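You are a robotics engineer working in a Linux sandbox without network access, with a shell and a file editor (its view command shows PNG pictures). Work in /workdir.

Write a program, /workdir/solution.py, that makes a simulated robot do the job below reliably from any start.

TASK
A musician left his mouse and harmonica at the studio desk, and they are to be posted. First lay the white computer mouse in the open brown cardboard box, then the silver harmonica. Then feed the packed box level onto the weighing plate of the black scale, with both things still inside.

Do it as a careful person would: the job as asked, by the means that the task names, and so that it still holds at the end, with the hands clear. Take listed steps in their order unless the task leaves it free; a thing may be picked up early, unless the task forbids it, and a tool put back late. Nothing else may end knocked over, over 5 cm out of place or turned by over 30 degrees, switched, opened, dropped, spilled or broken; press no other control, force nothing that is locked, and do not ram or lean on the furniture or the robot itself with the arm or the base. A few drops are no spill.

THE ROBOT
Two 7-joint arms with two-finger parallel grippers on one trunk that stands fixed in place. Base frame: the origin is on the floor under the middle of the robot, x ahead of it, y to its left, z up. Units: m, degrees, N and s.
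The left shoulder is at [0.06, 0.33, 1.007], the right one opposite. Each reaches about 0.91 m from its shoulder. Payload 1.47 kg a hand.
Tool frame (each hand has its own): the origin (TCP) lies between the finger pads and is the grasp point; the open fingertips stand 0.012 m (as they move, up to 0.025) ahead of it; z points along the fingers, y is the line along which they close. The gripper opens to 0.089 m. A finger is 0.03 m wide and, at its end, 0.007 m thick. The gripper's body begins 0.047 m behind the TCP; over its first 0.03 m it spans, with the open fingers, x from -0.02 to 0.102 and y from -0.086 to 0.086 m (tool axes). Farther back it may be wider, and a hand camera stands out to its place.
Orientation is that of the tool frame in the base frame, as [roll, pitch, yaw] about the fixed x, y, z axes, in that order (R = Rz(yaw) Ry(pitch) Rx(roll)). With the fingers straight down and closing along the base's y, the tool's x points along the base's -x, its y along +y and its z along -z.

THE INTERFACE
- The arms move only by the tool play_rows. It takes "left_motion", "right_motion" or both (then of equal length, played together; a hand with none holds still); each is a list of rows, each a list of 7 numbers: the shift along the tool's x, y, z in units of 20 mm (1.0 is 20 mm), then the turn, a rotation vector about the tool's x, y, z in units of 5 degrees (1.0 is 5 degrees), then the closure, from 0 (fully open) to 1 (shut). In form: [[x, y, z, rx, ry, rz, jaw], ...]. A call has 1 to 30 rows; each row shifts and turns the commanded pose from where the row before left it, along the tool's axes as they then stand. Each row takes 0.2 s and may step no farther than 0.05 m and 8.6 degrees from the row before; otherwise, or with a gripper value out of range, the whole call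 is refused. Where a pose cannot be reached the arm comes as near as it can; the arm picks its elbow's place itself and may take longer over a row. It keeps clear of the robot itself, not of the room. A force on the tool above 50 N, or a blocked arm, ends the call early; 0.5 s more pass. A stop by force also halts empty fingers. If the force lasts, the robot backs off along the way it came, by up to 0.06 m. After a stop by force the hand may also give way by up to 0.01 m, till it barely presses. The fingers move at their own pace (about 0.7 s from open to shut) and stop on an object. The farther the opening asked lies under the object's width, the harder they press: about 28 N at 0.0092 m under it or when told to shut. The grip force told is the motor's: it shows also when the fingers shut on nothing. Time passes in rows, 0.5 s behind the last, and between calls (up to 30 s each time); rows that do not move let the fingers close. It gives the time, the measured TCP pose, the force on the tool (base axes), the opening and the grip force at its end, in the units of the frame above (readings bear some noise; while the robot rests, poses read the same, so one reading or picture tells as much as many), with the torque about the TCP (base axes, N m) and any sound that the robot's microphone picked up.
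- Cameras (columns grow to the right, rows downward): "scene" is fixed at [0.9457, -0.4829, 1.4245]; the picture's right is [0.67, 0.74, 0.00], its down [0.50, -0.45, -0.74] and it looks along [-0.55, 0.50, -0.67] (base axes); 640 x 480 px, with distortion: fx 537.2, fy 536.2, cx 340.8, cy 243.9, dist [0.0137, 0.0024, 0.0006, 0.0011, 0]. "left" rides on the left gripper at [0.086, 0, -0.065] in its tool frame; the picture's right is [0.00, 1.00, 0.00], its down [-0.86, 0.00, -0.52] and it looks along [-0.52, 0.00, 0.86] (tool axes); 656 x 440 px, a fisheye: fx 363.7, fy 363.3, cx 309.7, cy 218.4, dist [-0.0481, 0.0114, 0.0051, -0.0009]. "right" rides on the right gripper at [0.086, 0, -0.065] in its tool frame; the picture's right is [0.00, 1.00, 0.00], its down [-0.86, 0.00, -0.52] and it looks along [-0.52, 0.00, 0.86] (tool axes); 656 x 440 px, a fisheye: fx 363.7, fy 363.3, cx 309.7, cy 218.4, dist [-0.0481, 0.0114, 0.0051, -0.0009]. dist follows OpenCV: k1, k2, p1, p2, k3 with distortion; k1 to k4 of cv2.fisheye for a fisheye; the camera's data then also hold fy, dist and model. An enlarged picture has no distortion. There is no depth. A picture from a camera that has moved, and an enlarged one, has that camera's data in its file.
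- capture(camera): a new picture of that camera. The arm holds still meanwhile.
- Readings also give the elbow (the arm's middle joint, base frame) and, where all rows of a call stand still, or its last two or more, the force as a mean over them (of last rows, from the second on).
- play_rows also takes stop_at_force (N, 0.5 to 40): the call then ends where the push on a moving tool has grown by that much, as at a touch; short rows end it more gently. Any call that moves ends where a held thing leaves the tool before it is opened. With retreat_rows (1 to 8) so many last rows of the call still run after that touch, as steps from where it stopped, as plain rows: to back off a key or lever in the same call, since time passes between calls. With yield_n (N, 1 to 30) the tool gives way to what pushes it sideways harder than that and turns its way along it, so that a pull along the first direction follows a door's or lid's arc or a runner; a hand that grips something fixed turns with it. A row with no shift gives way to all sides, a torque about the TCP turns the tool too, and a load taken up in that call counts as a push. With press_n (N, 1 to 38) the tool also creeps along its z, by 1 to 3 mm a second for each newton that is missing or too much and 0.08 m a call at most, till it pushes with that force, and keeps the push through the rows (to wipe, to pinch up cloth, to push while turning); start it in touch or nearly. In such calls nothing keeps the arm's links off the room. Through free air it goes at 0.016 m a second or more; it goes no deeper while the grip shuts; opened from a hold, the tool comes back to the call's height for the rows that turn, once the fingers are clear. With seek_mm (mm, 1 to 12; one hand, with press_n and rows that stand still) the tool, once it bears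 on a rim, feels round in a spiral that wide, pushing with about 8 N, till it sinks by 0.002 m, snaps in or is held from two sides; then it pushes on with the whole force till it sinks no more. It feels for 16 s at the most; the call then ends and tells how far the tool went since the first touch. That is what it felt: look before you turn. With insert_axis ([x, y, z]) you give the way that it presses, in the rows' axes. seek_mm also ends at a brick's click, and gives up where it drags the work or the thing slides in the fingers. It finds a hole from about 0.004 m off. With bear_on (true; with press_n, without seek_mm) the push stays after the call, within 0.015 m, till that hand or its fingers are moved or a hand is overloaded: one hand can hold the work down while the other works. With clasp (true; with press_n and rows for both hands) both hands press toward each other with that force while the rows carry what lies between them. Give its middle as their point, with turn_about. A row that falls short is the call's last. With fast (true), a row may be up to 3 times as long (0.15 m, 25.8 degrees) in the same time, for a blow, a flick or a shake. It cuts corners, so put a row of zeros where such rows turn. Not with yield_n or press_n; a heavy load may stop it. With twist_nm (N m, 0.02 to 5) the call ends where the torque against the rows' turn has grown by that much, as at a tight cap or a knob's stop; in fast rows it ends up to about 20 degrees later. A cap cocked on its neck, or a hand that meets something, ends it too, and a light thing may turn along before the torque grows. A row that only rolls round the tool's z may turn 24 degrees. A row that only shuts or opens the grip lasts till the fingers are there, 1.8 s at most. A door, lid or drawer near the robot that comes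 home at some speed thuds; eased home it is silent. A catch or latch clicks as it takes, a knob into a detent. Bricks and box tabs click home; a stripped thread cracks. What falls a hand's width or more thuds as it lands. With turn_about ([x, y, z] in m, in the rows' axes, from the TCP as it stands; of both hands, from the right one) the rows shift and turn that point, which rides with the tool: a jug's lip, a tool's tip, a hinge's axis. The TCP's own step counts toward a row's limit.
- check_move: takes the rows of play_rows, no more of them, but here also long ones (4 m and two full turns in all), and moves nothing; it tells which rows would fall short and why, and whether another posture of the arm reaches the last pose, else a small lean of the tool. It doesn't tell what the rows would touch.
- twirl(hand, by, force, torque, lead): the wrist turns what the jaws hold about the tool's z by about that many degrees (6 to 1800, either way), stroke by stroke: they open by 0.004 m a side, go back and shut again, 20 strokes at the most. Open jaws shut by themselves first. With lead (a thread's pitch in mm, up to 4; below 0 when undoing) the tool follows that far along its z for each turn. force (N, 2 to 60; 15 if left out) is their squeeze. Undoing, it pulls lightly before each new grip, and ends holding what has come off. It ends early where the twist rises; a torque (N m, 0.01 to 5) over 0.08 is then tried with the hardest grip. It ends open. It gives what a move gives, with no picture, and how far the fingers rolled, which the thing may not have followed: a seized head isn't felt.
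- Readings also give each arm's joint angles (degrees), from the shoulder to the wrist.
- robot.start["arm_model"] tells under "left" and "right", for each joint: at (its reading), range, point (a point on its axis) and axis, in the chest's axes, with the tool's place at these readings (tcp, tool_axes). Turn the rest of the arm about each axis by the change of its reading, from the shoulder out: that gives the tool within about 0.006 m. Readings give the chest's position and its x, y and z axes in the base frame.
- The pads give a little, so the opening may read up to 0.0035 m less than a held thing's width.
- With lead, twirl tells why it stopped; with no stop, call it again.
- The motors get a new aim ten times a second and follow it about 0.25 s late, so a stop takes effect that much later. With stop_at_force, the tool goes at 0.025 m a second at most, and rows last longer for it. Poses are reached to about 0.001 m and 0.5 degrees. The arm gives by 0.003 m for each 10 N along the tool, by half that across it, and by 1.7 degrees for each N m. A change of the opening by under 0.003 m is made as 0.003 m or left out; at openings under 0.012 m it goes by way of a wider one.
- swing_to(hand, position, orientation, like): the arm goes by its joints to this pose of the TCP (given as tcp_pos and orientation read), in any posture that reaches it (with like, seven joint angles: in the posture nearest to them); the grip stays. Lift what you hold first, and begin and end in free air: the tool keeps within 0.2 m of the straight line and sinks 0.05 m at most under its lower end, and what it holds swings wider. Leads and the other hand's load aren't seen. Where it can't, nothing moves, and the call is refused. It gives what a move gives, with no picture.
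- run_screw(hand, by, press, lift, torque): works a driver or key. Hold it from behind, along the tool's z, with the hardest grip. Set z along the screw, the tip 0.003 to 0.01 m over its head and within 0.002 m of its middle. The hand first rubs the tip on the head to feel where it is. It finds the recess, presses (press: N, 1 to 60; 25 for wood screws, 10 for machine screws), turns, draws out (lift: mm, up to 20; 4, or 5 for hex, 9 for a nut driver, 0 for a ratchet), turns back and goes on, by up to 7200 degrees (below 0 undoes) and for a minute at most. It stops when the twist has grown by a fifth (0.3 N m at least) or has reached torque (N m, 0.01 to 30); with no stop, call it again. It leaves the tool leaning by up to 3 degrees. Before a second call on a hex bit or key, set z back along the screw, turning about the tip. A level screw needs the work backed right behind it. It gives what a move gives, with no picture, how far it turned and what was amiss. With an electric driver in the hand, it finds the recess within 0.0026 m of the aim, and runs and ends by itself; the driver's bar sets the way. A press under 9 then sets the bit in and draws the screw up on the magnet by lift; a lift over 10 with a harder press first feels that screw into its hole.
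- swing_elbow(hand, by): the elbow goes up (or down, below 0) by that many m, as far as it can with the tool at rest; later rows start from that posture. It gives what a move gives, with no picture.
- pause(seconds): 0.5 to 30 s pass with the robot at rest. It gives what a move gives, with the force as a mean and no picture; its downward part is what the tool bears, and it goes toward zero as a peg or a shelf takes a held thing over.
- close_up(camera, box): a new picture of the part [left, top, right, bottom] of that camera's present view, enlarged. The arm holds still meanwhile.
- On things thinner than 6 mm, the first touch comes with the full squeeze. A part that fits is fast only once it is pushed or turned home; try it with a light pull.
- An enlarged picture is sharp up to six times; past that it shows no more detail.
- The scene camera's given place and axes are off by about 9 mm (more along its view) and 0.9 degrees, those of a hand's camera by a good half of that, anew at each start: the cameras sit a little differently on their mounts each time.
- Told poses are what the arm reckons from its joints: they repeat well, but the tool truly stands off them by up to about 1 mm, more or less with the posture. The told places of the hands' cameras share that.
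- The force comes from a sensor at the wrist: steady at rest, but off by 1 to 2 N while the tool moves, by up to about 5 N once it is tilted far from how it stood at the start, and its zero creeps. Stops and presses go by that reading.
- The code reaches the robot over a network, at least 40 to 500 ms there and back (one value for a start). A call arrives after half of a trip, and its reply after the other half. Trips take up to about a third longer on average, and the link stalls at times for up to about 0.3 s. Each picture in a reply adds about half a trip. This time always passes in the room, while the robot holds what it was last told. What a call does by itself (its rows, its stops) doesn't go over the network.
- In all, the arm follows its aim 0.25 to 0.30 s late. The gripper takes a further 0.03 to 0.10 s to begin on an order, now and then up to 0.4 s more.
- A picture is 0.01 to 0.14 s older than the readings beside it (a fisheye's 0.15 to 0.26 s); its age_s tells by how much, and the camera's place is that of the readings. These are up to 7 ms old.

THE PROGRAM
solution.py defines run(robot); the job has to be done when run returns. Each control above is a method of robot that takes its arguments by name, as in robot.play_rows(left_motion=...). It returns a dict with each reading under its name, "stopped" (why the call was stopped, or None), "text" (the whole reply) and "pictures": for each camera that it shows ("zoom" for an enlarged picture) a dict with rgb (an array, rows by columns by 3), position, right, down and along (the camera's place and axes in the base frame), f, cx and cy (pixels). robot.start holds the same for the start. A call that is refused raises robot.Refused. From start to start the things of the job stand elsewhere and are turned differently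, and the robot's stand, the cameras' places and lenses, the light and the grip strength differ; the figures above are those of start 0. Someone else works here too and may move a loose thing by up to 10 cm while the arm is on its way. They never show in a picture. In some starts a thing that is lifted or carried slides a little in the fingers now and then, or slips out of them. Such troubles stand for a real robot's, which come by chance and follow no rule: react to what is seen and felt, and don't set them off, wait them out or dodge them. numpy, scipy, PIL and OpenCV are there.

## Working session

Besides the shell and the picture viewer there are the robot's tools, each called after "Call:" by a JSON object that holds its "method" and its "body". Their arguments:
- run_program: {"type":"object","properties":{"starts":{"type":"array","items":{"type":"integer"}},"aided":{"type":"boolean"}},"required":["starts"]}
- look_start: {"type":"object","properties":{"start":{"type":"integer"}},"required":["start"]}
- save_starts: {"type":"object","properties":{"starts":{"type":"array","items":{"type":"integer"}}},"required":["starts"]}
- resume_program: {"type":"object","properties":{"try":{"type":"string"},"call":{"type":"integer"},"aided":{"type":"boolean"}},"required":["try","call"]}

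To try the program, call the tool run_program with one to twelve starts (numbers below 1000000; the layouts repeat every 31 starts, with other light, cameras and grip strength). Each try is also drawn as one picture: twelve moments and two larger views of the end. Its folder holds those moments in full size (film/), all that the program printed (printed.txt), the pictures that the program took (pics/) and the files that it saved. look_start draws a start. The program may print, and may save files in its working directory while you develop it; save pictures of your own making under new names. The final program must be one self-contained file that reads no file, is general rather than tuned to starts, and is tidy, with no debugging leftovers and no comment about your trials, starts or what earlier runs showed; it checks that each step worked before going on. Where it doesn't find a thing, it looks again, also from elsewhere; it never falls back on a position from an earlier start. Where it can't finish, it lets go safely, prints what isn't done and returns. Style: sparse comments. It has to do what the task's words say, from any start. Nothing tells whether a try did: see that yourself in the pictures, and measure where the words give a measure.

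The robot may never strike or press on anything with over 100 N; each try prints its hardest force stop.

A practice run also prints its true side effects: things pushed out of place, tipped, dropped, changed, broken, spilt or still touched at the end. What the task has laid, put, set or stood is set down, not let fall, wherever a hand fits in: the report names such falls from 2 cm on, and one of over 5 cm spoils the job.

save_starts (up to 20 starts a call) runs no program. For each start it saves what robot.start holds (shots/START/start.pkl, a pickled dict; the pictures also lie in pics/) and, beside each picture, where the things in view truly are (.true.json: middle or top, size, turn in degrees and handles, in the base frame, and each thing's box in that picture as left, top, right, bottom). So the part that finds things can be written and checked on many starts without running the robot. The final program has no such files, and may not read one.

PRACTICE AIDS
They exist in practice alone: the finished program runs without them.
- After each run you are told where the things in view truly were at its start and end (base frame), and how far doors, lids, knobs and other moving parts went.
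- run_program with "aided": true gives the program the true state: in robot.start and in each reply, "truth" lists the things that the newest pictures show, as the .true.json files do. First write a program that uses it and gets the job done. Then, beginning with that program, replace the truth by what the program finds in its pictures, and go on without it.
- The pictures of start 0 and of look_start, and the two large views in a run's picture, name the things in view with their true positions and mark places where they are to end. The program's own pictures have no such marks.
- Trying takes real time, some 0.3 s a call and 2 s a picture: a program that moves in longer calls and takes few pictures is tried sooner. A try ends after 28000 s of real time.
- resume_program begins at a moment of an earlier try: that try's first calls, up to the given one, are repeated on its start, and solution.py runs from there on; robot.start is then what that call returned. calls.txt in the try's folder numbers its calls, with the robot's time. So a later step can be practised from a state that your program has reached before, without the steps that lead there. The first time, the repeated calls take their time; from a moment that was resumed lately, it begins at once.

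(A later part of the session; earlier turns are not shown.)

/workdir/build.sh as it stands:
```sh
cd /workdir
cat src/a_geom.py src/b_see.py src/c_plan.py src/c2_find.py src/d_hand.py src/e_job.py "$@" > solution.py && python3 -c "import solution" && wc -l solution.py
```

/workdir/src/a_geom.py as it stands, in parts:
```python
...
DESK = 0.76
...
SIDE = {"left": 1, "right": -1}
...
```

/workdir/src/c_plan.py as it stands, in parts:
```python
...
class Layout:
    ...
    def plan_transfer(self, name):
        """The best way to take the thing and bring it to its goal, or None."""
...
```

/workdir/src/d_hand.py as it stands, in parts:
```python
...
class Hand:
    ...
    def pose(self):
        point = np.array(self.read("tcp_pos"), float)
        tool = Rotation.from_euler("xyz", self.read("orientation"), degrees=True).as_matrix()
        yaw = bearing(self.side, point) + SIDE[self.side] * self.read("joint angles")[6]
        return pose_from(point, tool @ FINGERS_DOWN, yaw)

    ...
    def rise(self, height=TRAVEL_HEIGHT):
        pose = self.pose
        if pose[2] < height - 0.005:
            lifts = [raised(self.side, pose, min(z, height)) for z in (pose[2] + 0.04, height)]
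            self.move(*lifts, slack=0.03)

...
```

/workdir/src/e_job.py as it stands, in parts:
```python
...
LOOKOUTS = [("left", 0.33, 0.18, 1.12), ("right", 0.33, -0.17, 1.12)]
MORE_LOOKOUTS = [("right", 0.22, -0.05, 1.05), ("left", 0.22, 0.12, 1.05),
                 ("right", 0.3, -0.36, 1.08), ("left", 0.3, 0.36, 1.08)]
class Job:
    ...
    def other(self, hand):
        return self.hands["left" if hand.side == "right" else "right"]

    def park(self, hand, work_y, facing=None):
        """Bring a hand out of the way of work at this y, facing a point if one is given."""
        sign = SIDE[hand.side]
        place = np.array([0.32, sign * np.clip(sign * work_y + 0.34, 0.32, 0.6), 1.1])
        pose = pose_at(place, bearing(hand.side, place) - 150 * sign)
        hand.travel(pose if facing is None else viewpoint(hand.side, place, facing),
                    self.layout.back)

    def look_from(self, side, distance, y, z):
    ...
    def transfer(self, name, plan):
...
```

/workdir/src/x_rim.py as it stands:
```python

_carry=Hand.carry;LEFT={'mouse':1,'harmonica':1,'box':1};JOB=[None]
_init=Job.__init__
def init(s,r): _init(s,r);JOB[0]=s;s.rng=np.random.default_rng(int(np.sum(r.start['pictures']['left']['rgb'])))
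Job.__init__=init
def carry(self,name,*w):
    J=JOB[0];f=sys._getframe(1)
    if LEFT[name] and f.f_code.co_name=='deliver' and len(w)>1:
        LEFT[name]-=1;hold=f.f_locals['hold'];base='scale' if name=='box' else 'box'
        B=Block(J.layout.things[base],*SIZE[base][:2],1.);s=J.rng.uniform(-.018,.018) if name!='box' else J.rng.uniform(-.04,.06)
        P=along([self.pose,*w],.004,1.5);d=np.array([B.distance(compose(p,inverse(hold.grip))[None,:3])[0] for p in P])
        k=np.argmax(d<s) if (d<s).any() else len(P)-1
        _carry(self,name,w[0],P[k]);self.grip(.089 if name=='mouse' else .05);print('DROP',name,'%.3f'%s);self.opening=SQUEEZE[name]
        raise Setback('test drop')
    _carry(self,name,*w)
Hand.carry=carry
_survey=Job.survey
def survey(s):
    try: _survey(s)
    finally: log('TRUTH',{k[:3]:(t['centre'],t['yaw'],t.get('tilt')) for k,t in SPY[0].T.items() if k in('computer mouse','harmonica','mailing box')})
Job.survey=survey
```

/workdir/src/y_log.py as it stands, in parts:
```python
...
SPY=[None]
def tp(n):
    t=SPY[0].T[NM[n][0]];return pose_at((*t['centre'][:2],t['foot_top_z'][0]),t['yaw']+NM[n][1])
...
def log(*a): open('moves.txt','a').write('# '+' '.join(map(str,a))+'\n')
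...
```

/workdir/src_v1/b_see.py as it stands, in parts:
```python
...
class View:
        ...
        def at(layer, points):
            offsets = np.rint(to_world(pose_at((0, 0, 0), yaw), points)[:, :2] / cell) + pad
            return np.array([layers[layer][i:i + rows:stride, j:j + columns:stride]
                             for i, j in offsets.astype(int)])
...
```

View /workdir/v/a.png

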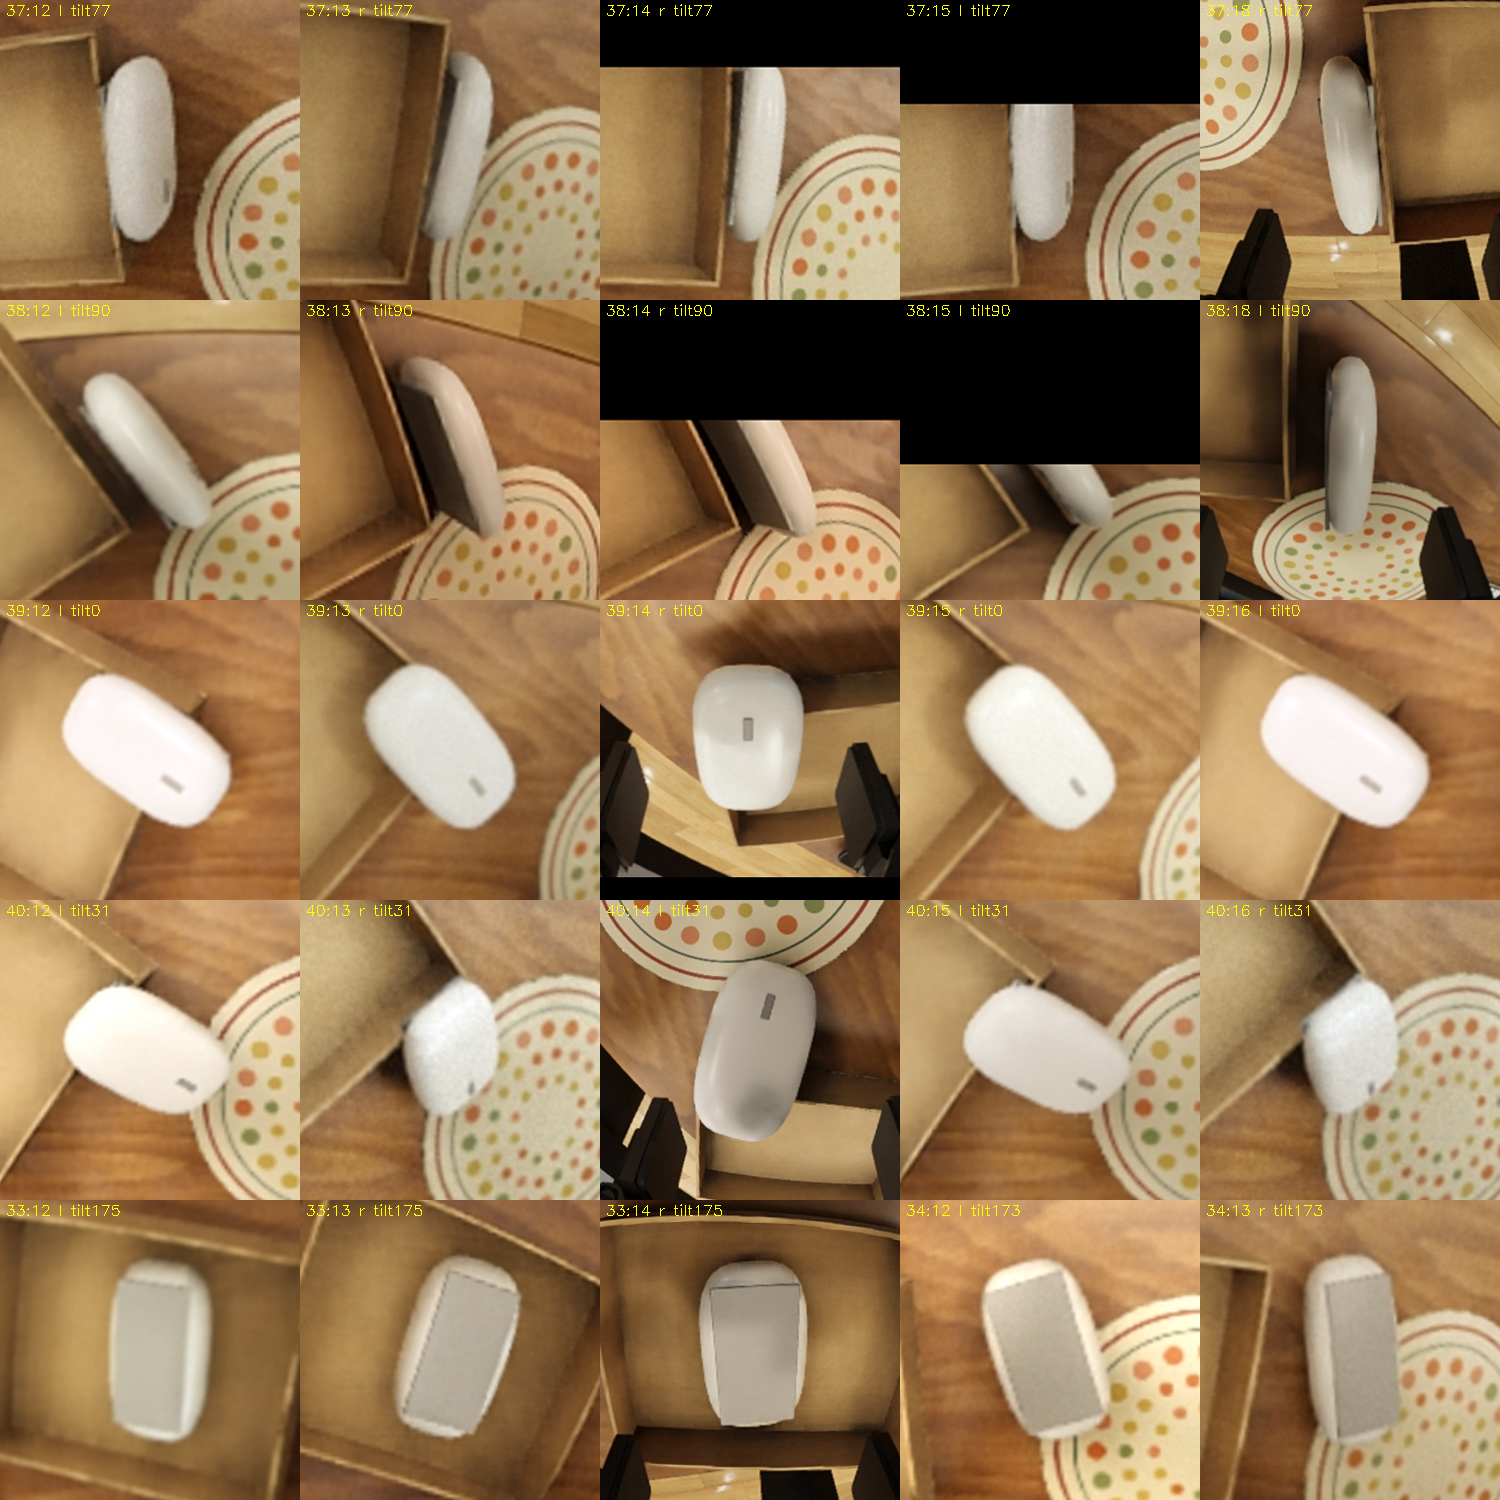

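```bash
cd /workdir && ls runs/012_start33 | grep -v look; cat t1.py | head -20; cat > src/x_rimdata.py <<'E'

def work(s):
    for i in range(5):
        try:
            for h in s.hands.values(): h.rise()
            if i==0:
                s.survey();s.home=dict(s.layout.things)
            name=('mouse','harmonica')[i%2] if i<2 else None
            if name is None: break
            s.layout.things.update(s.home)
            plan=s.layout.plan_transfer(name)
            if not plan: continue
            s.transfer(name,plan)
        except (Setback, s.robot.Refused) as t: print(t)
        for h in s.hands.values(): h.rise()
        n=SPY[0].n
        for l in sorted(LOOKOUTS, key=lambda at: SIDE[at[0]] * s.hands[at[0]].pose[1]): s.look_from(*l)
        for side,*place in MORE_LOOKOUTS:
            s.park(s.other(s.hands[side]), place[1]);s.look_from(side,*place)
        log('SET',name,n,s.layout.back,s.layout.things[name].tolist())
        if name=='mouse':
            for h in s.hands.values(): s.park(h,0)
            s.home['box']=tp('box');s.home['box'][2]=DESK;s.home['mouse']=tp('mouse');s.home['mouse'][0]-=.4
    return []
Job.work=work
E
sh build.sh src/y_log.py src/x_rim.py src/x_rimdata.py
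```

```text
calls.txt
film
film.png
moves.txt
pics
printed.txt
solution.py
import time,sys
exec(open('src/a_geom.py').read()+open('src/b_see.py').read())
import cam
def hp(st,h):
    R=Rotation.from_euler('xyz',st[h+'_orientation'],degrees=True).as_matrix()
    return pose_from(st[h+'_tcp_pos'],R@FINGERS_DOWN,180)
NM={'mouse':('computer mouse',90),'harmonica':('harmonica',0),'box':('mailing box',0),'scale':('kitchen scale',90)}
def tp(T,n):
    t=T[NM[n][0]];return pose_at((*t['centre'][:2],t['foot_top_z'][0]),t['yaw']+NM[n][1])
if __name__=='__main__':
  E={}
  for s in range(31):
    st=cam.load(s);T=cam.truth(s)
    for h in HANDS:
        p=st['pictures'][h];H=hp(st,h)
        m=mount_offset(np.float32(p['rgb'][...,0]),p,H)
        if m is None: print(s,h,'nocal');continue
        E.setdefault('m',[]).append(m)
        for tag,mm in (('raw',0*m),('cal',m)):
            v=View(p,axes(H)@mm).hiding([to_world(H,f) for f in finger_parts(.089)])
1334 solution.py
```

Call:
{"method": "run_program", "body": {"starts": [1,2,3,4,5,6,7,14,18,20,29,0], "aided": true}}

```text
start 1: the program ran to its end; ended at 226 s after 88 calls; force stops 0; side effects: none; picture: runs/013_start1/film.png
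truly, at the start (base frame, m): computer mouse middle [0.565, 0.225, 0.776], turned -78.0 degrees; mailing box top [0.502, -0.062, 0.763], turned 29.0 degrees; harmonica middle [0.72, -0.196, 0.769], turned 97.0 degrees; mailing box middle [0.502, -0.062, 0.78], turned 29.0 degrees; kitchen scale pan top [0.568, -0.3, 0.778], turned -90.0 degrees; kitchen scale tare button middle [0.464, -0.355, 0.779], slid to -0.0 (shut 0.0, open 0.002); kitchen scale middle [0.55, -0.3, 0.769], turned -90.0 degrees; first red patch lead plug middle [0.71, -0.373, 0.766], turned -1.0 degrees; round mouse pad middle [0.587, 0.235, 0.761], turned -90.0 degrees; first blue patch lead plug middle [0.78, -0.383, 0.766], turned -1.0 degrees; red patch lead middle [0.73, -0.54, 0.764]; small video monitor middle [0.717, 0.103, 0.838], turned -92.0 degrees; blue patch lead middle [0.8, -0.55, 0.764]; cable tester test button middle [0.892, -0.47, 0.814], slid to -0.0 (shut 0.0, open 0.003)
truly, at the end (base frame, m): computer mouse middle [0.532, 0.022, 0.813], turned -133.0 degrees; mailing box top [0.502, -0.062, 0.763], turned 29.0 degrees; harmonica middle [0.561, -0.081, 0.794], turned 119.0 degrees; mailing box middle [0.502, -0.062, 0.78], turned 29.0 degrees; kitchen scale pan top [0.568, -0.3, 0.778], turned -90.0 degrees; round mouse pad middle [0.587, 0.235, 0.761], turned -90.0 degrees; kitchen scale tare button middle [0.464, -0.355, 0.779], slid to -0.0 (shut 0.0, open 0.002); curved screen middle [0.945, 0.457, 1.101], turned -90.0 degrees; computer keyboard middle [0.588, 0.562, 0.765], turned -87.0 degrees; kitchen scale middle [0.55, -0.3, 0.769], turned -90.0 degrees; modeller store button middle [0.814, 0.492, 0.839], slid to -0.0 (shut 0.0, open 0.003); modeller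 power button middle [0.814, 0.342, 0.799], slid to -0.0 (shut 0.0, open 0.003); modeller level knob middle [0.809, 0.381, 0.789], turned to 135.0 degrees (shut 0.0, open 270.0); modeller treble knob middle [0.809, 0.413, 0.789], turned to 135.0 degrees (shut 0.0, open 270.0); small video monitor middle [0.717, 0.103, 0.838], turned -92.0 degrees; modeller bass knob middle [0.809, 0.445, 0.789], turned to 135.0 degrees (shut 0.0, open 270.0)
truly, parts that move: kitchen scale tare button slides from 0 (shut) to 2 (open) mm: -0 at the start, -0 to -0 on the way, -0 at the end; cable tester test button slides from 0 (shut) to 3 (open) mm: -0 at the start, -0 to -0 on the way, -0 at the end; computer power button slides from 0 (shut) to 3 (open) mm: -0 at the start, -0 to -0 on the way, -0 at the end; modeller level knob turns from 0 (shut) to 270 (open) degrees: 135 at the start, 135 to 135 on the way, 135 at the end; modeller treble knob turns from 0 (shut) to 270 (open) degrees: 135 at the start, 135 to 135 on the way, 135 at the end; modeller bass knob turns from 0 (shut) to 270 (open) degrees: 135 at the start, 135 to 135 on the way, 135 at the end; modeller store button slides from 0 (shut) to 3 (open) mm: -0 at the start, -0 to -0 on the way, -0 at the end; modeller drive knob turns from 0 (shut) to 270 (open) degrees: 135 at the start, 135 to 135 on the way, 135 at the end
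DROP mouse -0.012
test drop
DROP harmonica -0.004
test drop
Done.
cpu 8 looks 26

start 2: the program ran to its end; ended at 199 s after 85 calls; force stops 0; side effects: none; picture: runs/013_start2/film.png
truly, at the start (base frame, m): computer mouse middle [0.565, 0.275, 0.776], turned -78.0 degrees; mailing box top [0.523, -0.01, 0.763], turned 74.0 degrees; harmonica middle [0.676, -0.103, 0.769], turned -59.0 degrees; mailing box middle [0.523, -0.01, 0.78], turned 74.0 degrees; kitchen scale pan top [0.568, -0.25, 0.778], turned -90.0 degrees; kitchen scale tare button middle [0.464, -0.305, 0.779], slid to -0.0 (shut 0.0, open 0.002); kitchen scale middle [0.55, -0.25, 0.769], turned -90.0 degrees; round mouse pad middle [0.587, 0.285, 0.761], turned -90.0 degrees; small video monitor middle [0.717, 0.152, 0.838], turned -92.0 degrees
truly, at the end (base frame, m): computer mouse middle [0.541, -0.008, 0.775], turned 91.0 degrees; mailing box top [0.523, -0.01, 0.763], turned 74.0 degrees; harmonica middle [0.571, -0.007, 0.805], turned -28.0 degrees; mailing box middle [0.523, -0.01, 0.78], turned 74.0 degrees; kitchen scale pan top [0.568, -0.25, 0.778], turned -90.0 degrees; round mouse pad middle [0.587, 0.285, 0.761], turned -90.0 degrees; kitchen scale tare button middle [0.464, -0.305, 0.779], slid to -0.0 (shut 0.0, open 0.002); small video monitor middle [0.717, 0.152, 0.838], turned -92.0 degrees; curved screen middle [0.945, 0.507, 1.101], turned -90.0 degrees; kitchen scale middle [0.55, -0.25, 0.769], turned -90.0 degrees; modeller power button middle [0.814, 0.392, 0.799], slid to -0.0 (shut 0.0, open 0.003); computer keyboard middle [0.588, 0.612, 0.765], turned -87.0 degrees; modeller level knob middle [0.809, 0.431, 0.789],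 turned to 135.0 degrees (shut 0.0, open 270.0); modeller store button middle [0.814, 0.542, 0.839], slid to -0.0 (shut 0.0, open 0.003); modeller treble knob middle [0.809, 0.463, 0.789], turned to 135.0 degrees (shut 0.0, open 270.0); modeller bass knob middle [0.809, 0.495, 0.789], turned to 135.0 degrees (shut 0.0, open 270.0)
truly, parts that move: kitchen scale tare button slides from 0 (shut) to 2 (open) mm: -0 at the start, -0 to -0 on the way, -0 at the end; computer power button slides from 0 (shut) to 3 (open) mm: -0 at the start, -0 to -0 on the way, -0 at the end; modeller power button slides from 0 (shut) to 3 (open) mm: -0 at the start, -0 to -0 on the way, -0 at the end; modeller level knob turns from 0 (shut) to 270 (open) degrees: 135 at the start, 135 to 135 on the way, 135 at the end; modeller treble knob turns from 0 (shut) to 270 (open) degrees: 135 at the start, 135 to 135 on the way, 135 at the end; modeller bass knob turns from 0 (shut) to 270 (open) degrees: 135 at the start, 135 to 135 on the way, 135 at the end; modeller store button slides from 0 (shut) to 3 (open) mm: -0 at the start, -0 to -0 on the way, -0 at the end; modeller drive knob turns from 0 (shut) to 270 (open) degrees: 135 at the start, 135 to 135 on the way, 135 at the end
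DROP mouse -0.003
test drop
DROP harmonica -0.017
test drop
Done.
cpu 8 looks 26

start 3: the program ran to its end; ended at 211 s after 83 calls; force stops 0; side effects: none; picture: runs/013_start3/film.png
truly, at the start (base frame, m): computer mouse middle [0.515, 0.225, 0.776], turned -78.0 degrees; mailing box top [0.5, -0.03, 0.763], turned -90.0 degrees; harmonica middle [0.593, -0.167, 0.769], turned 17.0 degrees; mailing box middle [0.5, -0.03, 0.78], turned -90.0 degrees; kitchen scale pan top [0.518, -0.3, 0.778], turned -90.0 degrees; small video monitor middle [0.667, 0.102, 0.838], turned -92.0 degrees; round mouse pad middle [0.537, 0.235, 0.761], turned -90.0 degrees; kitchen scale middle [0.5, -0.3, 0.769], turned -90.0 degrees; kitchen scale tare button middle [0.414, -0.355, 0.779], slid to -0.0 (shut 0.0, open 0.002); computer power button middle [0.764, -0.156, 0.844], slid to -0.0 (shut 0.0, open 0.003); first red patch lead plug middle [0.66, -0.373, 0.766], turned -1.0 degrees; computer record button middle [0.764, -0.156, 0.797], slid to -0.0 (shut 0.0, open 0.003)
truly, at the end (base frame, m): computer mouse middle [0.503, -0.011, 0.775], turned 89.0 degrees; mailing box top [0.5, -0.03, 0.763], turned -90.0 degrees; harmonica middle [0.693, -0.174, 0.769], turned 15.0 degrees; mailing box middle [0.5, -0.03, 0.78], turned -90.0 degrees; kitchen scale pan top [0.518, -0.3, 0.778], turned -90.0 degrees; kitchen scale tare button middle [0.414, -0.355, 0.779], slid to -0.0 (shut 0.0, open 0.002); round mouse pad middle [0.537, 0.235, 0.761], turned -90.0 degrees; curved screen middle [0.895, 0.457, 1.101], turned -90.0 degrees; kitchen scale middle [0.5, -0.3, 0.769], turned -90.0 degrees; computer keyboard middle [0.538, 0.562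, 0.765], turned -87.0 degrees; modeller store button middle [0.764, 0.492, 0.839], slid to -0.0 (shut 0.0, open 0.003); modeller power button middle [0.764, 0.342, 0.799], slid to -0.0 (shut 0.0, open 0.003); modeller level knob middle [0.759, 0.381, 0.789], turned to 135.0 degrees (shut 0.0, open 270.0); modeller treble knob middle [0.759, 0.413, 0.789], turned to 135.0 degrees (shut 0.0, open 270.0); small video monitor middle [0.667, 0.102, 0.838], turned -92.0 degrees; modeller bass knob middle [0.759, 0.445, 0.789], turned to 135.0 degrees (shut 0.0, open 270.0)
truly, parts that move: kitchen scale tare button slides from 0 (shut) to 2 (open) mm: -0 at the start, -0 to -0 on the way, -0 at the end; computer power button slides from 0 (shut) to 3 (open) mm: -0 at the start, -0 to -0 on the way, -0 at the end; computer record button slides from 0 (shut) to 3 (open) mm: -0 at the start, -0 to -0 on the way, -0 at the end; modeller level knob turns from 0 (shut) to 270 (open) degrees: 135 at the start, 135 to 135 on the way, 135 at the end; modeller treble knob turns from 0 (shut) to 270 (open) degrees: 135 at the start, 135 to 135 on the way, 135 at the end; modeller bass knob turns from 0 (shut) to 270 (open) degrees: 135 at the start, 135 to 135 on the way, 135 at the end; modeller store button slides from 0 (shut) to 3 (open) mm: -0 at the start, -0 to -0 on the way, -0 at the end; modeller drive knob turns from 0 (shut) to 270 (open) degrees: 135 at the start, 135 to 135 on the way, 135 at the end
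DROP mouse -0.004
test drop
the fingers missed the harmonica
Done.
cpu 8 looks 26

start 4: the program ran to its end; ended at 203 s after 82 calls; force stops 0; side effects: none; picture: runs/013_start4/film.png
truly, at the start (base frame, m): computer mouse middle [0.515, 0.225, 0.776], turned -78.0 degrees; mailing box top [0.459, -0.062, 0.763], turned -27.0 degrees; harmonica middle [0.665, -0.29, 0.769], turned 140.0 degrees; mailing box middle [0.459, -0.062, 0.78], turned -27.0 degrees; kitchen scale pan top [0.518, -0.3, 0.778], turned -90.0 degrees; kitchen scale tare button middle [0.414, -0.355, 0.779], slid to -0.0 (shut 0.0, open 0.002); kitchen scale middle [0.5, -0.3, 0.769], turned -90.0 degrees; first red patch lead plug middle [0.66, -0.373, 0.766], turned -1.0 degrees; first blue patch lead plug middle [0.73, -0.383, 0.766], turned -1.0 degrees; red patch lead middle [0.68, -0.54, 0.764]; computer power button middle [0.764, -0.156, 0.844], slid to -0.0 (shut 0.0, open 0.003); small video monitor middle [0.667, 0.102, 0.838], turned -92.0 degrees; computer record button middle [0.764, -0.156, 0.797], slid to -0.0 (shut 0.0, open 0.003); round mouse pad middle [0.537, 0.235, 0.761], turned -90.0 degrees; blue patch lead middle [0.75, -0.55, 0.764]; cable tester test button middle [0.842, -0.47, 0.814], slid to -0.0 (shut 0.0, open 0.003)
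truly, at the end (base frame, m): computer mouse middle [0.48, 0.06, 0.792], turned -30.0 degrees; mailing box top [0.459, -0.063, 0.763], turned -27.0 degrees; harmonica middle [0.73, -0.308, 0.769], turned 140.0 degrees; mailing box middle [0.459, -0.063, 0.78], turned -27.0 degrees; kitchen scale pan top [0.518, -0.3, 0.778], turned -90.0 degrees; kitchen scale tare button middle [0.414, -0.355, 0.779], slid to -0.0 (shut 0.0, open 0.002); round mouse pad middle [0.537, 0.235, 0.761], turned -90.0 degrees; curved screen middle [0.895, 0.457, 1.101], turned -90.0 degrees; kitchen scale middle [0.5, -0.3, 0.769], turned -90.0 degrees; computer keyboard middle [0.538, 0.562, 0.765], turned -87.0 degrees; modeller store button middle [0.764, 0.492, 0.839], slid to -0.0 (shut 0.0, open 0.003); modeller power button middle [0.764, 0.342, 0.799], slid to -0.0 (shut 0.0, open 0.003); modeller level knob middle [0.759, 0.381, 0.789], turned to 135.0 degrees (shut 0.0, open 270.0); modeller treble knob middle [0.759, 0.413, 0.789], turned to 135.0 degrees (shut 0.0, open 270.0); small video monitor middle [0.667, 0.102, 0.838], turned -92.0 degrees; modeller bass knob middle [0.759, 0.445, 0.789], turned to 135.0 degrees (shut 0.0, open 270.0)
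truly, parts that move: kitchen scale tare button slides from 0 (shut) to 2 (open) mm: -0 at the start, -0 to -0 on the way, -0 at the end; computer power button slides from 0 (shut) to 3 (open) mm: -0 at the start, -0 to -0 on the way, -0 at the end; computer record button slides from 0 (shut) to 3 (open) mm: -0 at the start, -0 to -0 on the way, -0 at the end; cable tester test button slides from 0 (shut) to 3 (open) mm: -0 at the start, -0 to -0 on the way, -0 at the end; modeller power button slides from 0 (shut) to 3 (open) mm: -0 at the start, -0 to -0 on the way, -0 at the end; modeller level knob turns from 0 (shut) to 270 (open) degrees: 135 at the start, 135 to 135 on the way, 135 at the end; modeller treble knob turns from 0 (shut) to 270 (open) degrees: 135 at the start, 135 to 135 on the way, 135 at the end; modeller bass knob turns from 0 (shut) to 270 (open) degrees: 135 at the start, 135 to 135 on the way, 135 at the end
DROP mouse 0.012
test drop
the harmonica does not seem to be between the fingers
Done.
cpu 8 looks 26

start 5: the program ran to its end; ended at 182 s after 81 calls; force stops 0; side effects: none; picture: runs/013_start5/film.png
truly, at the start (base frame, m): computer mouse middle [0.515, 0.225, 0.776], turned -78.0 degrees; mailing box top [0.474, -0.044, 0.763], turned -64.0 degrees; harmonica middle [0.701, -0.121, 0.769], turned 6.0 degrees; mailing box middle [0.474, -0.044, 0.78], turned -64.0 degrees; kitchen scale pan top [0.518, -0.3, 0.778], turned -90.0 degrees; round mouse pad middle [0.537, 0.235, 0.761], turned -90.0 degrees; small video monitor middle [0.667, 0.102, 0.838], turned -92.0 degrees; kitchen scale middle [0.5, -0.3, 0.769], turned -90.0 degrees; kitchen scale tare button middle [0.414, -0.355, 0.779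], slid to -0.0 (shut 0.0, open 0.002); first red patch lead plug middle [0.66, -0.373, 0.766], turned -1.0 degrees; computer power button middle [0.764, -0.156, 0.844], slid to -0.0 (shut 0.0, open 0.003); computer record button middle [0.764, -0.156, 0.797], slid to -0.0 (shut 0.0, open 0.003)
truly, at the end (base frame, m): computer mouse middle [0.468, 0.014, 0.776], turned -60.0 degrees; mailing box top [0.474, -0.043, 0.763], turned -64.0 degrees; harmonica middle [0.699, -0.066, 0.769], turned 8.0 degrees; mailing box middle [0.474, -0.043, 0.78], turned -64.0 degrees; kitchen scale pan top [0.518, -0.3, 0.778], turned -90.0 degrees; kitchen scale tare button middle [0.414, -0.355, 0.779], slid to -0.0 (shut 0.0, open 0.002); round mouse pad middle [0.537, 0.235, 0.761], turned -90.0 degrees; curved screen middle [0.895, 0.457, 1.101], turned -90.0 degrees; kitchen scale middle [0.5, -0.3, 0.769], turned -90.0 degrees; computer keyboard middle [0.538, 0.562, 0.765], turned -87.0 degrees; modeller store button middle [0.764, 0.492, 0.839], slid to -0.0 (shut 0.0, open 0.003); modeller power button middle [0.764, 0.342, 0.799], slid to -0.0 (shut 0.0, open 0.003); modeller level knob middle [0.759, 0.381, 0.789], turned to 135.0 degrees (shut 0.0, open 270.0); modeller treble knob middle [0.759, 0.413, 0.789], turned to 135.0 degrees (shut 0.0, open 270.0); small video monitor middle [0.667, 0.102, 0.838], turned -92.0 degrees; modeller bass knob middle [0.759, 0.445, 0.789], turned to 135.0 degrees (shut 0.0, open 270.0)
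truly, parts that move: kitchen scale tare button slides from 0 (shut) to 2 (open) mm: -0 at the start, -0 to -0 on the way, -0 at the end; computer power button slides from 0 (shut) to 3 (open) mm: -0 at the start, -0 to -0 on the way, -0 at the end; computer record button slides from 0 (shut) to 3 (open) mm: -0 at the start, -0 to -0 on the way, -0 at the end; modeller level knob turns from 0 (shut) to 270 (open) degrees: 135 at the start, 135 to 135 on the way, 135 at the end; modeller treble knob turns from 0 (shut) to 270 (open) degrees: 135 at the start, 135 to 135 on the way, 135 at the end; modeller bass knob turns from 0 (shut) to 270 (open) degrees: 135 at the start, 135 to 135 on the way, 135 at the end; modeller store button slides from 0 (shut) to 3 (open) mm: -0 at the start, -0 to -0 on the way, -0 at the end; modeller drive knob turns from 0 (shut) to 270 (open) degrees: 135 at the start, 135 to 135 on the way, 135 at the end
DROP mouse -0.014
test drop
the harmonica does not seem to be between the fingers
Done.
cpu 8 looks 26

start 6: the program ran to its end; ended at 217 s after 85 calls; force stops 0; side effects: none; picture: runs/013_start6/film.png
truly, at the start (base frame, m): computer mouse middle [0.565, 0.225, 0.776], turned -78.0 degrees; mailing box top [0.525, 0.001, 0.763], turned -88.0 degrees; harmonica middle [0.745, -0.145, 0.769], turned -106.0 degrees; mailing box middle [0.525, 0.001, 0.78], turned -88.0 degrees; kitchen scale pan top [0.568, -0.3, 0.778], turned -90.0 degrees; kitchen scale middle [0.55, -0.3, 0.769], turned -90.0 degrees; kitchen scale tare button middle [0.464, -0.355, 0.779], slid to -0.0 (shut 0.0, open 0.002); round mouse pad middle [0.587, 0.235, 0.761], turned -90.0 degrees; first red patch lead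 plug middle [0.71, -0.373, 0.766], turned -1.0 degrees; small video monitor middle [0.717, 0.103, 0.838], turned -92.0 degrees; first blue patch lead plug middle [0.78, -0.383, 0.766], turned -1.0 degrees; red patch lead middle [0.73, -0.54, 0.764]; blue patch lead middle [0.8, -0.55, 0.764]; cable tester test button middle [0.892, -0.47, 0.814], slid to -0.0 (shut 0.0, open 0.003)
truly, at the end (base frame, m): computer mouse middle [0.531, 0.017, 0.775], turned 94.0 degrees; mailing box top [0.525, 0.001, 0.763], turned -88.0 degrees; harmonica middle [0.608, -0.156, 0.769], turned 170.0 degrees; mailing box middle [0.525, 0.001, 0.78], turned -88.0 degrees; kitchen scale pan top [0.568, -0.3, 0.778], turned -90.0 degrees; round mouse pad middle [0.587, 0.235, 0.761], turned -90.0 degrees; kitchen scale tare button middle [0.464, -0.355, 0.779], slid to -0.0 (shut 0.0, open 0.002); curved screen middle [0.945, 0.457, 1.101], turned -90.0 degrees; computer keyboard middle [0.588, 0.562, 0.765], turned -87.0 degrees; kitchen scale middle [0.55, -0.3, 0.769], turned -90.0 degrees; modeller store button middle [0.814, 0.492, 0.839], slid to -0.0 (shut 0.0, open 0.003); modeller power button middle [0.814, 0.342, 0.799], slid to -0.0 (shut 0.0, open 0.003); modeller level knob middle [0.809, 0.381, 0.789], turned to 135.0 degrees (shut 0.0, open 270.0); modeller treble knob middle [0.809, 0.413, 0.789], turned to 135.0 degrees (shut 0.0, open 270.0); small video monitor middle [0.717, 0.103, 0.838], turned -92.0 degrees; modeller bass knob middle [0.809, 0.445, 0.789], turned to 135.0 degrees (shut 0.0, open 270.0)
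truly, parts that move: kitchen scale tare button slides from 0 (shut) to 2 (open) mm: -0 at the start, -0 to -0 on the way, -0 at the end; cable tester test button slides from 0 (shut) to 3 (open) mm: -0 at the start, -0 to -0 on the way, -0 at the end; computer power button slides from 0 (shut) to 3 (open) mm: -0 at the start, -0 to -0 on the way, -0 at the end; modeller level knob turns from 0 (shut) to 270 (open) degrees: 135 at the start, 135 to 135 on the way, 135 at the end; modeller treble knob turns from 0 (shut) to 270 (open) degrees: 135 at the start, 135 to 135 on the way, 135 at the end; modeller bass knob turns from 0 (shut) to 270 (open) degrees: 135 at the start, 135 to 135 on the way, 135 at the end; modeller store button slides from 0 (shut) to 3 (open) mm: -0 at the start, -0 to -0 on the way, -0 at the end; modeller drive knob turns from 0 (shut) to 270 (open) degrees: 135 at the start, 135 to 135 on the way, 135 at the end
DROP mouse -0.014
test drop
DROP harmonica 0.009
test drop
Done.
cpu 9 looks 26

start 7: the program ran to its end; ended at 186 s after 85 calls; force stops 0; side effects: none; picture: runs/013_start7/film.png
truly, at the start (base frame, m): computer mouse middle [0.515, 0.225, 0.776], turned -78.0 degrees; mailing box top [0.465, 0.009, 0.763], turned 123.0 degrees; harmonica middle [0.687, -0.208, 0.769], turned 63.0 degrees; mailing box middle [0.465, 0.009, 0.78], turned 123.0 degrees; kitchen scale pan top [0.518, -0.3, 0.778], turned -90.0 degrees; small video monitor middle [0.667, 0.102, 0.838], turned -92.0 degrees; round mouse pad middle [0.537, 0.235, 0.761], turned -90.0 degrees; kitchen scale tare button middle [0.414, -0.355, 0.779], slid to -0.0 (shut 0.0, open 0.002); kitchen scale middle [0.5, -0.3, 0.769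], turned -90.0 degrees; first red patch lead plug middle [0.66, -0.373, 0.766], turned -1.0 degrees; computer power button middle [0.764, -0.156, 0.844], slid to -0.0 (shut 0.0, open 0.003)
truly, at the end (base frame, m): computer mouse middle [0.402, 0.17, 0.772], turned 107.0 degrees; mailing box top [0.465, 0.009, 0.763], turned 123.0 degrees; harmonica middle [0.47, -0.075, 0.793], turned 40.0 degrees; mailing box middle [0.465, 0.009, 0.78], turned 123.0 degrees; kitchen scale pan top [0.518, -0.3, 0.778], turned -90.0 degrees; kitchen scale tare button middle [0.414, -0.355, 0.779], slid to -0.0 (shut 0.0, open 0.002); round mouse pad middle [0.537, 0.235, 0.761], turned -90.0 degrees; curved screen middle [0.895, 0.457, 1.101], turned -90.0 degrees; kitchen scale middle [0.5, -0.3, 0.769], turned -90.0 degrees; computer keyboard middle [0.538, 0.562, 0.765], turned -87.0 degrees; modeller store button middle [0.764, 0.492, 0.839], slid to -0.0 (shut 0.0, open 0.003); modeller power button middle [0.764, 0.342, 0.799], slid to -0.0 (shut 0.0, open 0.003); modeller level knob middle [0.759, 0.381, 0.789], turned to 135.0 degrees (shut 0.0, open 270.0); modeller treble knob middle [0.759, 0.413, 0.789], turned to 135.0 degrees (shut 0.0, open 270.0); small video monitor middle [0.667, 0.102, 0.838], turned -92.0 degrees; modeller bass knob middle [0.759, 0.445, 0.789], turned to 135.0 degrees (shut 0.0, open 270.0)
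truly, parts that move: kitchen scale tare button slides from 0 (shut) to 2 (open) mm: -0 at the start, -0 to -0 on the way, -0 at the end; computer power button slides from 0 (shut) to 3 (open) mm: -0 at the start, -0 to -0 on the way, -0 at the end; modeller power button slides from 0 (shut) to 3 (open) mm: -0 at the start, -0 to -0 on the way, -0 at the end; modeller level knob turns from 0 (shut) to 270 (open) degrees: 135 at the start, 135 to 135 on the way, 135 at the end; modeller treble knob turns from 0 (shut) to 270 (open) degrees: 135 at the start, 135 to 135 on the way, 135 at the end; modeller bass knob turns from 0 (shut) to 270 (open) degrees: 135 at the start, 135 to 135 on the way, 135 at the end; modeller store button slides from 0 (shut) to 3 (open) mm: -0 at the start, -0 to -0 on the way, -0 at the end; modeller drive knob turns from 0 (shut) to 270 (open) degrees: 135 at the start, 135 to 135 on the way, 135 at the end
DROP mouse 0.008
test drop
DROP harmonica -0.016
test drop
Done.
cpu 9 looks 26

start 14: the program ran to its end; ended at 189 s after 83 calls; force stops 0; side effects: none; picture: runs/013_start14/film.png
truly, at the start (base frame, m): computer mouse middle [0.565, 0.275, 0.776], turned -78.0 degrees; mailing box top [0.504, 0.029, 0.763], turned -12.0 degrees; harmonica middle [0.673, -0.011, 0.769], turned -32.0 degrees; mailing box middle [0.504, 0.029, 0.78], turned -12.0 degrees; kitchen scale pan top [0.568, -0.25, 0.778], turned -90.0 degrees; kitchen scale tare button middle [0.464, -0.305, 0.779], slid to -0.0 (shut 0.0, open 0.002); kitchen scale middle [0.55, -0.25, 0.769], turned -90.0 degrees; round mouse pad middle [0.587, 0.285, 0.761], turned -90.0 degrees; small video monitor middle [0.717, 0.152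, 0.838], turned -92.0 degrees; first red patch lead plug middle [0.71, -0.323, 0.766], turned -1.0 degrees; computer power button middle [0.814, -0.106, 0.844], slid to -0.0 (shut 0.0, open 0.003)
truly, at the end (base frame, m): computer mouse middle [0.55, 0.127, 0.795], turned -12.0 degrees; mailing box top [0.504, 0.028, 0.763], turned -12.0 degrees; harmonica middle [0.686, -0.088, 0.769], turned -32.0 degrees; mailing box middle [0.504, 0.028, 0.78], turned -12.0 degrees; kitchen scale pan top [0.568, -0.25, 0.778], turned -90.0 degrees; round mouse pad middle [0.587, 0.285, 0.761], turned -90.0 degrees; kitchen scale tare button middle [0.464, -0.305, 0.779], slid to -0.0 (shut 0.0, open 0.002); small video monitor middle [0.717, 0.152, 0.838], turned -92.0 degrees; curved screen middle [0.945, 0.507, 1.101], turned -90.0 degrees; kitchen scale middle [0.55, -0.25, 0.769], turned -90.0 degrees; computer keyboard middle [0.588, 0.612, 0.765], turned -87.0 degrees; modeller power button middle [0.814, 0.392, 0.799], slid to -0.0 (shut 0.0, open 0.003); modeller level knob middle [0.809, 0.431, 0.789], turned to 135.0 degrees (shut 0.0, open 270.0); modeller store button middle [0.814, 0.542, 0.839], slid to -0.0 (shut 0.0, open 0.003); modeller treble knob middle [0.809, 0.463, 0.789], turned to 135.0 degrees (shut 0.0, open 270.0); modeller bass knob middle [0.809, 0.495, 0.789], turned to 135.0 degrees (shut 0.0, open 270.0)
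truly, parts that move: kitchen scale tare button slides from 0 (shut) to 2 (open) mm: -0 at the start, -0 to -0 on the way, -0 at the end; computer power button slides from 0 (shut) to 3 (open) mm: -0 at the start, -0 to -0 on the way, -0 at the end; modeller power button slides from 0 (shut) to 3 (open) mm: -0 at the start, -0 to -0 on the way, -0 at the end; modeller level knob turns from 0 (shut) to 270 (open) degrees: 135 at the start, 135 to 135 on the way, 135 at the end; modeller treble knob turns from 0 (shut) to 270 (open) degrees: 135 at the start, 135 to 135 on the way, 135 at the end; modeller bass knob turns from 0 (shut) to 270 (open) degrees: 135 at the start, 135 to 135 on the way, 135 at the end; modeller store button slides from 0 (shut) to 3 (open) mm: -0 at the start, -0 to -0 on the way, -0 at the end; modeller drive knob turns from 0 (shut) to 270 (open) degrees: 135 at the start, 135 to 135 on the way, 135 at the end
DROP mouse 0.012
test drop
the fingers missed the harmonica
Done.
cpu 8 looks 26

start 18: the program ran to its end; ended at 211 s after 88 calls; force stops 0; side effects: none; picture: runs/013_start18/film.png
truly, at the start (base frame, m): computer mouse middle [0.565, 0.225, 0.776], turned -78.0 degrees; mailing box top [0.509, -0.086, 0.763], turned -12.0 degrees; harmonica middle [0.753, -0.161, 0.769], turned -168.0 degrees; mailing box middle [0.509, -0.086, 0.78], turned -12.0 degrees; kitchen scale pan top [0.568, -0.3, 0.778], turned -90.0 degrees; kitchen scale tare button middle [0.464, -0.355, 0.779], slid to -0.0 (shut 0.0, open 0.002); round mouse pad middle [0.587, 0.235, 0.761], turned -90.0 degrees; small video monitor middle [0.717, 0.102, 0.838], turned -92.0 degrees; kitchen scale middle [0.55, -0.3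, 0.769], turned -90.0 degrees
truly, at the end (base frame, m): computer mouse middle [0.516, 0.031, 0.792], turned -12.0 degrees; mailing box top [0.507, -0.087, 0.763], turned -12.0 degrees; harmonica middle [0.64, -0.118, 0.769], turned -107.0 degrees; mailing box middle [0.507, -0.087, 0.78], turned -12.0 degrees; kitchen scale pan top [0.568, -0.3, 0.778], turned -90.0 degrees; round mouse pad middle [0.587, 0.235, 0.761], turned -90.0 degrees; kitchen scale tare button middle [0.464, -0.355, 0.779], slid to -0.0 (shut 0.0, open 0.002); curved screen middle [0.945, 0.457, 1.101], turned -90.0 degrees; computer keyboard middle [0.588, 0.562, 0.765], turned -87.0 degrees; kitchen scale middle [0.55, -0.3, 0.769], turned -90.0 degrees; modeller store button middle [0.814, 0.492, 0.839], slid to -0.0 (shut 0.0, open 0.003); modeller power button middle [0.814, 0.342, 0.799], slid to -0.0 (shut 0.0, open 0.003); modeller level knob middle [0.809, 0.381, 0.789], turned to 135.0 degrees (shut 0.0, open 270.0); modeller treble knob middle [0.809, 0.413, 0.789], turned to 135.0 degrees (shut 0.0, open 270.0); small video monitor middle [0.717, 0.102, 0.838], turned -92.0 degrees; modeller bass knob middle [0.809, 0.445, 0.789], turned to 135.0 degrees (shut 0.0, open 270.0)
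truly, parts that move: kitchen scale tare button slides from 0 (shut) to 2 (open) mm: -0 at the start, -0 to -0 on the way, -0 at the end; computer power button slides from 0 (shut) to 3 (open) mm: -0 at the start, -0 to -0 on the way, -0 at the end; modeller level knob turns from 0 (shut) to 270 (open) degrees: 135 at the start, 135 to 135 on the way, 135 at the end; modeller treble knob turns from 0 (shut) to 270 (open) degrees: 135 at the start, 135 to 135 on the way, 135 at the end; modeller bass knob turns from 0 (shut) to 270 (open) degrees: 135 at the start, 135 to 135 on the way, 135 at the end; modeller store button slides from 0 (shut) to 3 (open) mm: -0 at the start, -0 to -0 on the way, -0 at the end; modeller drive knob turns from 0 (shut) to 270 (open) degrees: 135 at the start, 135 to 135 on the way, 135 at the end; modeller preset dial turns from 0 (shut) to 160 (open) degrees: 0 at the start, 0 to 0 on the way, 0 at the end
DROP mouse 0.006
test drop
DROP harmonica 0.017
test drop
Done.
cpu 8 looks 26

start 20: the program ran to its end; ended at 192 s after 81 calls; force stops 0; side effects: none; picture: runs/013_start20/film.png
truly, at the start (base frame, m): computer mouse middle [0.515, 0.275, 0.776], turned -78.0 degrees; mailing box top [0.452, 0.013, 0.763], turned 35.0 degrees; harmonica middle [0.712, -0.069, 0.769], turned 144.0 degrees; mailing box middle [0.452, 0.013, 0.78], turned 35.0 degrees; kitchen scale pan top [0.518, -0.25, 0.778], turned -90.0 degrees; round mouse pad middle [0.537, 0.285, 0.761], turned -90.0 degrees; small video monitor middle [0.667, 0.152, 0.838], turned -92.0 degrees; kitchen scale tare button middle [0.414, -0.305, 0.779], slid to -0.0 (shut 0.0, open 0.002); kitchen scale middle [0.5, -0.25, 0.769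], turned -90.0 degrees; first red patch lead plug middle [0.66, -0.323, 0.766], turned -1.0 degrees; computer power button middle [0.764, -0.106, 0.844], slid to -0.0 (shut 0.0, open 0.003); first blue patch lead plug middle [0.73, -0.333, 0.766], turned -1.0 degrees
truly, at the end (base frame, m): computer mouse middle [0.441, 0.157, 0.773], turned -137.0 degrees; mailing box top [0.453, 0.011, 0.763], turned 34.0 degrees; harmonica middle [0.667, -0.124, 0.769], turned 142.0 degrees; mailing box middle [0.453, 0.011, 0.78], turned 34.0 degrees; kitchen scale pan top [0.518, -0.25, 0.778], turned -90.0 degrees; round mouse pad middle [0.537, 0.285, 0.761], turned -90.0 degrees; kitchen scale tare button middle [0.414, -0.305, 0.779], slid to -0.0 (shut 0.0, open 0.002); kitchen scale middle [0.5, -0.25, 0.769], turned -90.0 degrees; curved screen middle [0.895, 0.507, 1.101], turned -90.0 degrees; small video monitor middle [0.667, 0.152, 0.838], turned -92.0 degrees; modeller power button middle [0.764, 0.392, 0.799], slid to -0.0 (shut 0.0, open 0.003); computer keyboard middle [0.538, 0.612, 0.765], turned -87.0 degrees; modeller level knob middle [0.759, 0.431, 0.789], turned to 135.0 degrees (shut 0.0, open 270.0); modeller treble knob middle [0.759, 0.463, 0.789], turned to 135.0 degrees (shut 0.0, open 270.0); modeller bass knob middle [0.759, 0.495, 0.789], turned to 135.0 degrees (shut 0.0, open 270.0); modeller drive knob middle [0.759, 0.527, 0.789], turned to 135.0 degrees (shut 0.0, open 270.0)
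truly, parts that move: kitchen scale tare button slides from 0 (shut) to 2 (open) mm: -0 at the start, -0 to -0 on the way, -0 at the end; computer power button slides from 0 (shut) to 3 (open) mm: -0 at the start, -0 to -0 on the way, -0 at the end; modeller level knob turns from 0 (shut) to 270 (open) degrees: 135 at the start, 135 to 135 on the way, 135 at the end; modeller treble knob turns from 0 (shut) to 270 (open) degrees: 135 at the start, 135 to 135 on the way, 135 at the end; modeller bass knob turns from 0 (shut) to 270 (open) degrees: 135 at the start, 135 to 135 on the way, 135 at the end; modeller store button slides from 0 (shut) to 3 (open) mm: -0 at the start, -0 to -0 on the way, -0 at the end; modeller drive knob turns from 0 (shut) to 270 (open) degrees: 135 at the start, 135 to 135 on the way, 135 at the end; modeller preset dial turns from 0 (shut) to 160 (open) degrees: 0 at the start, 0 to 0 on the way, 0 at the end
DROP mouse 0.001
test drop
the harmonica does not seem to be between the fingers
Done.
cpu 9 looks 26

start 29: the program ran to its end; ended at 195 s after 88 calls; force stops 0; side effects: none; picture: runs/013_start29/film.png
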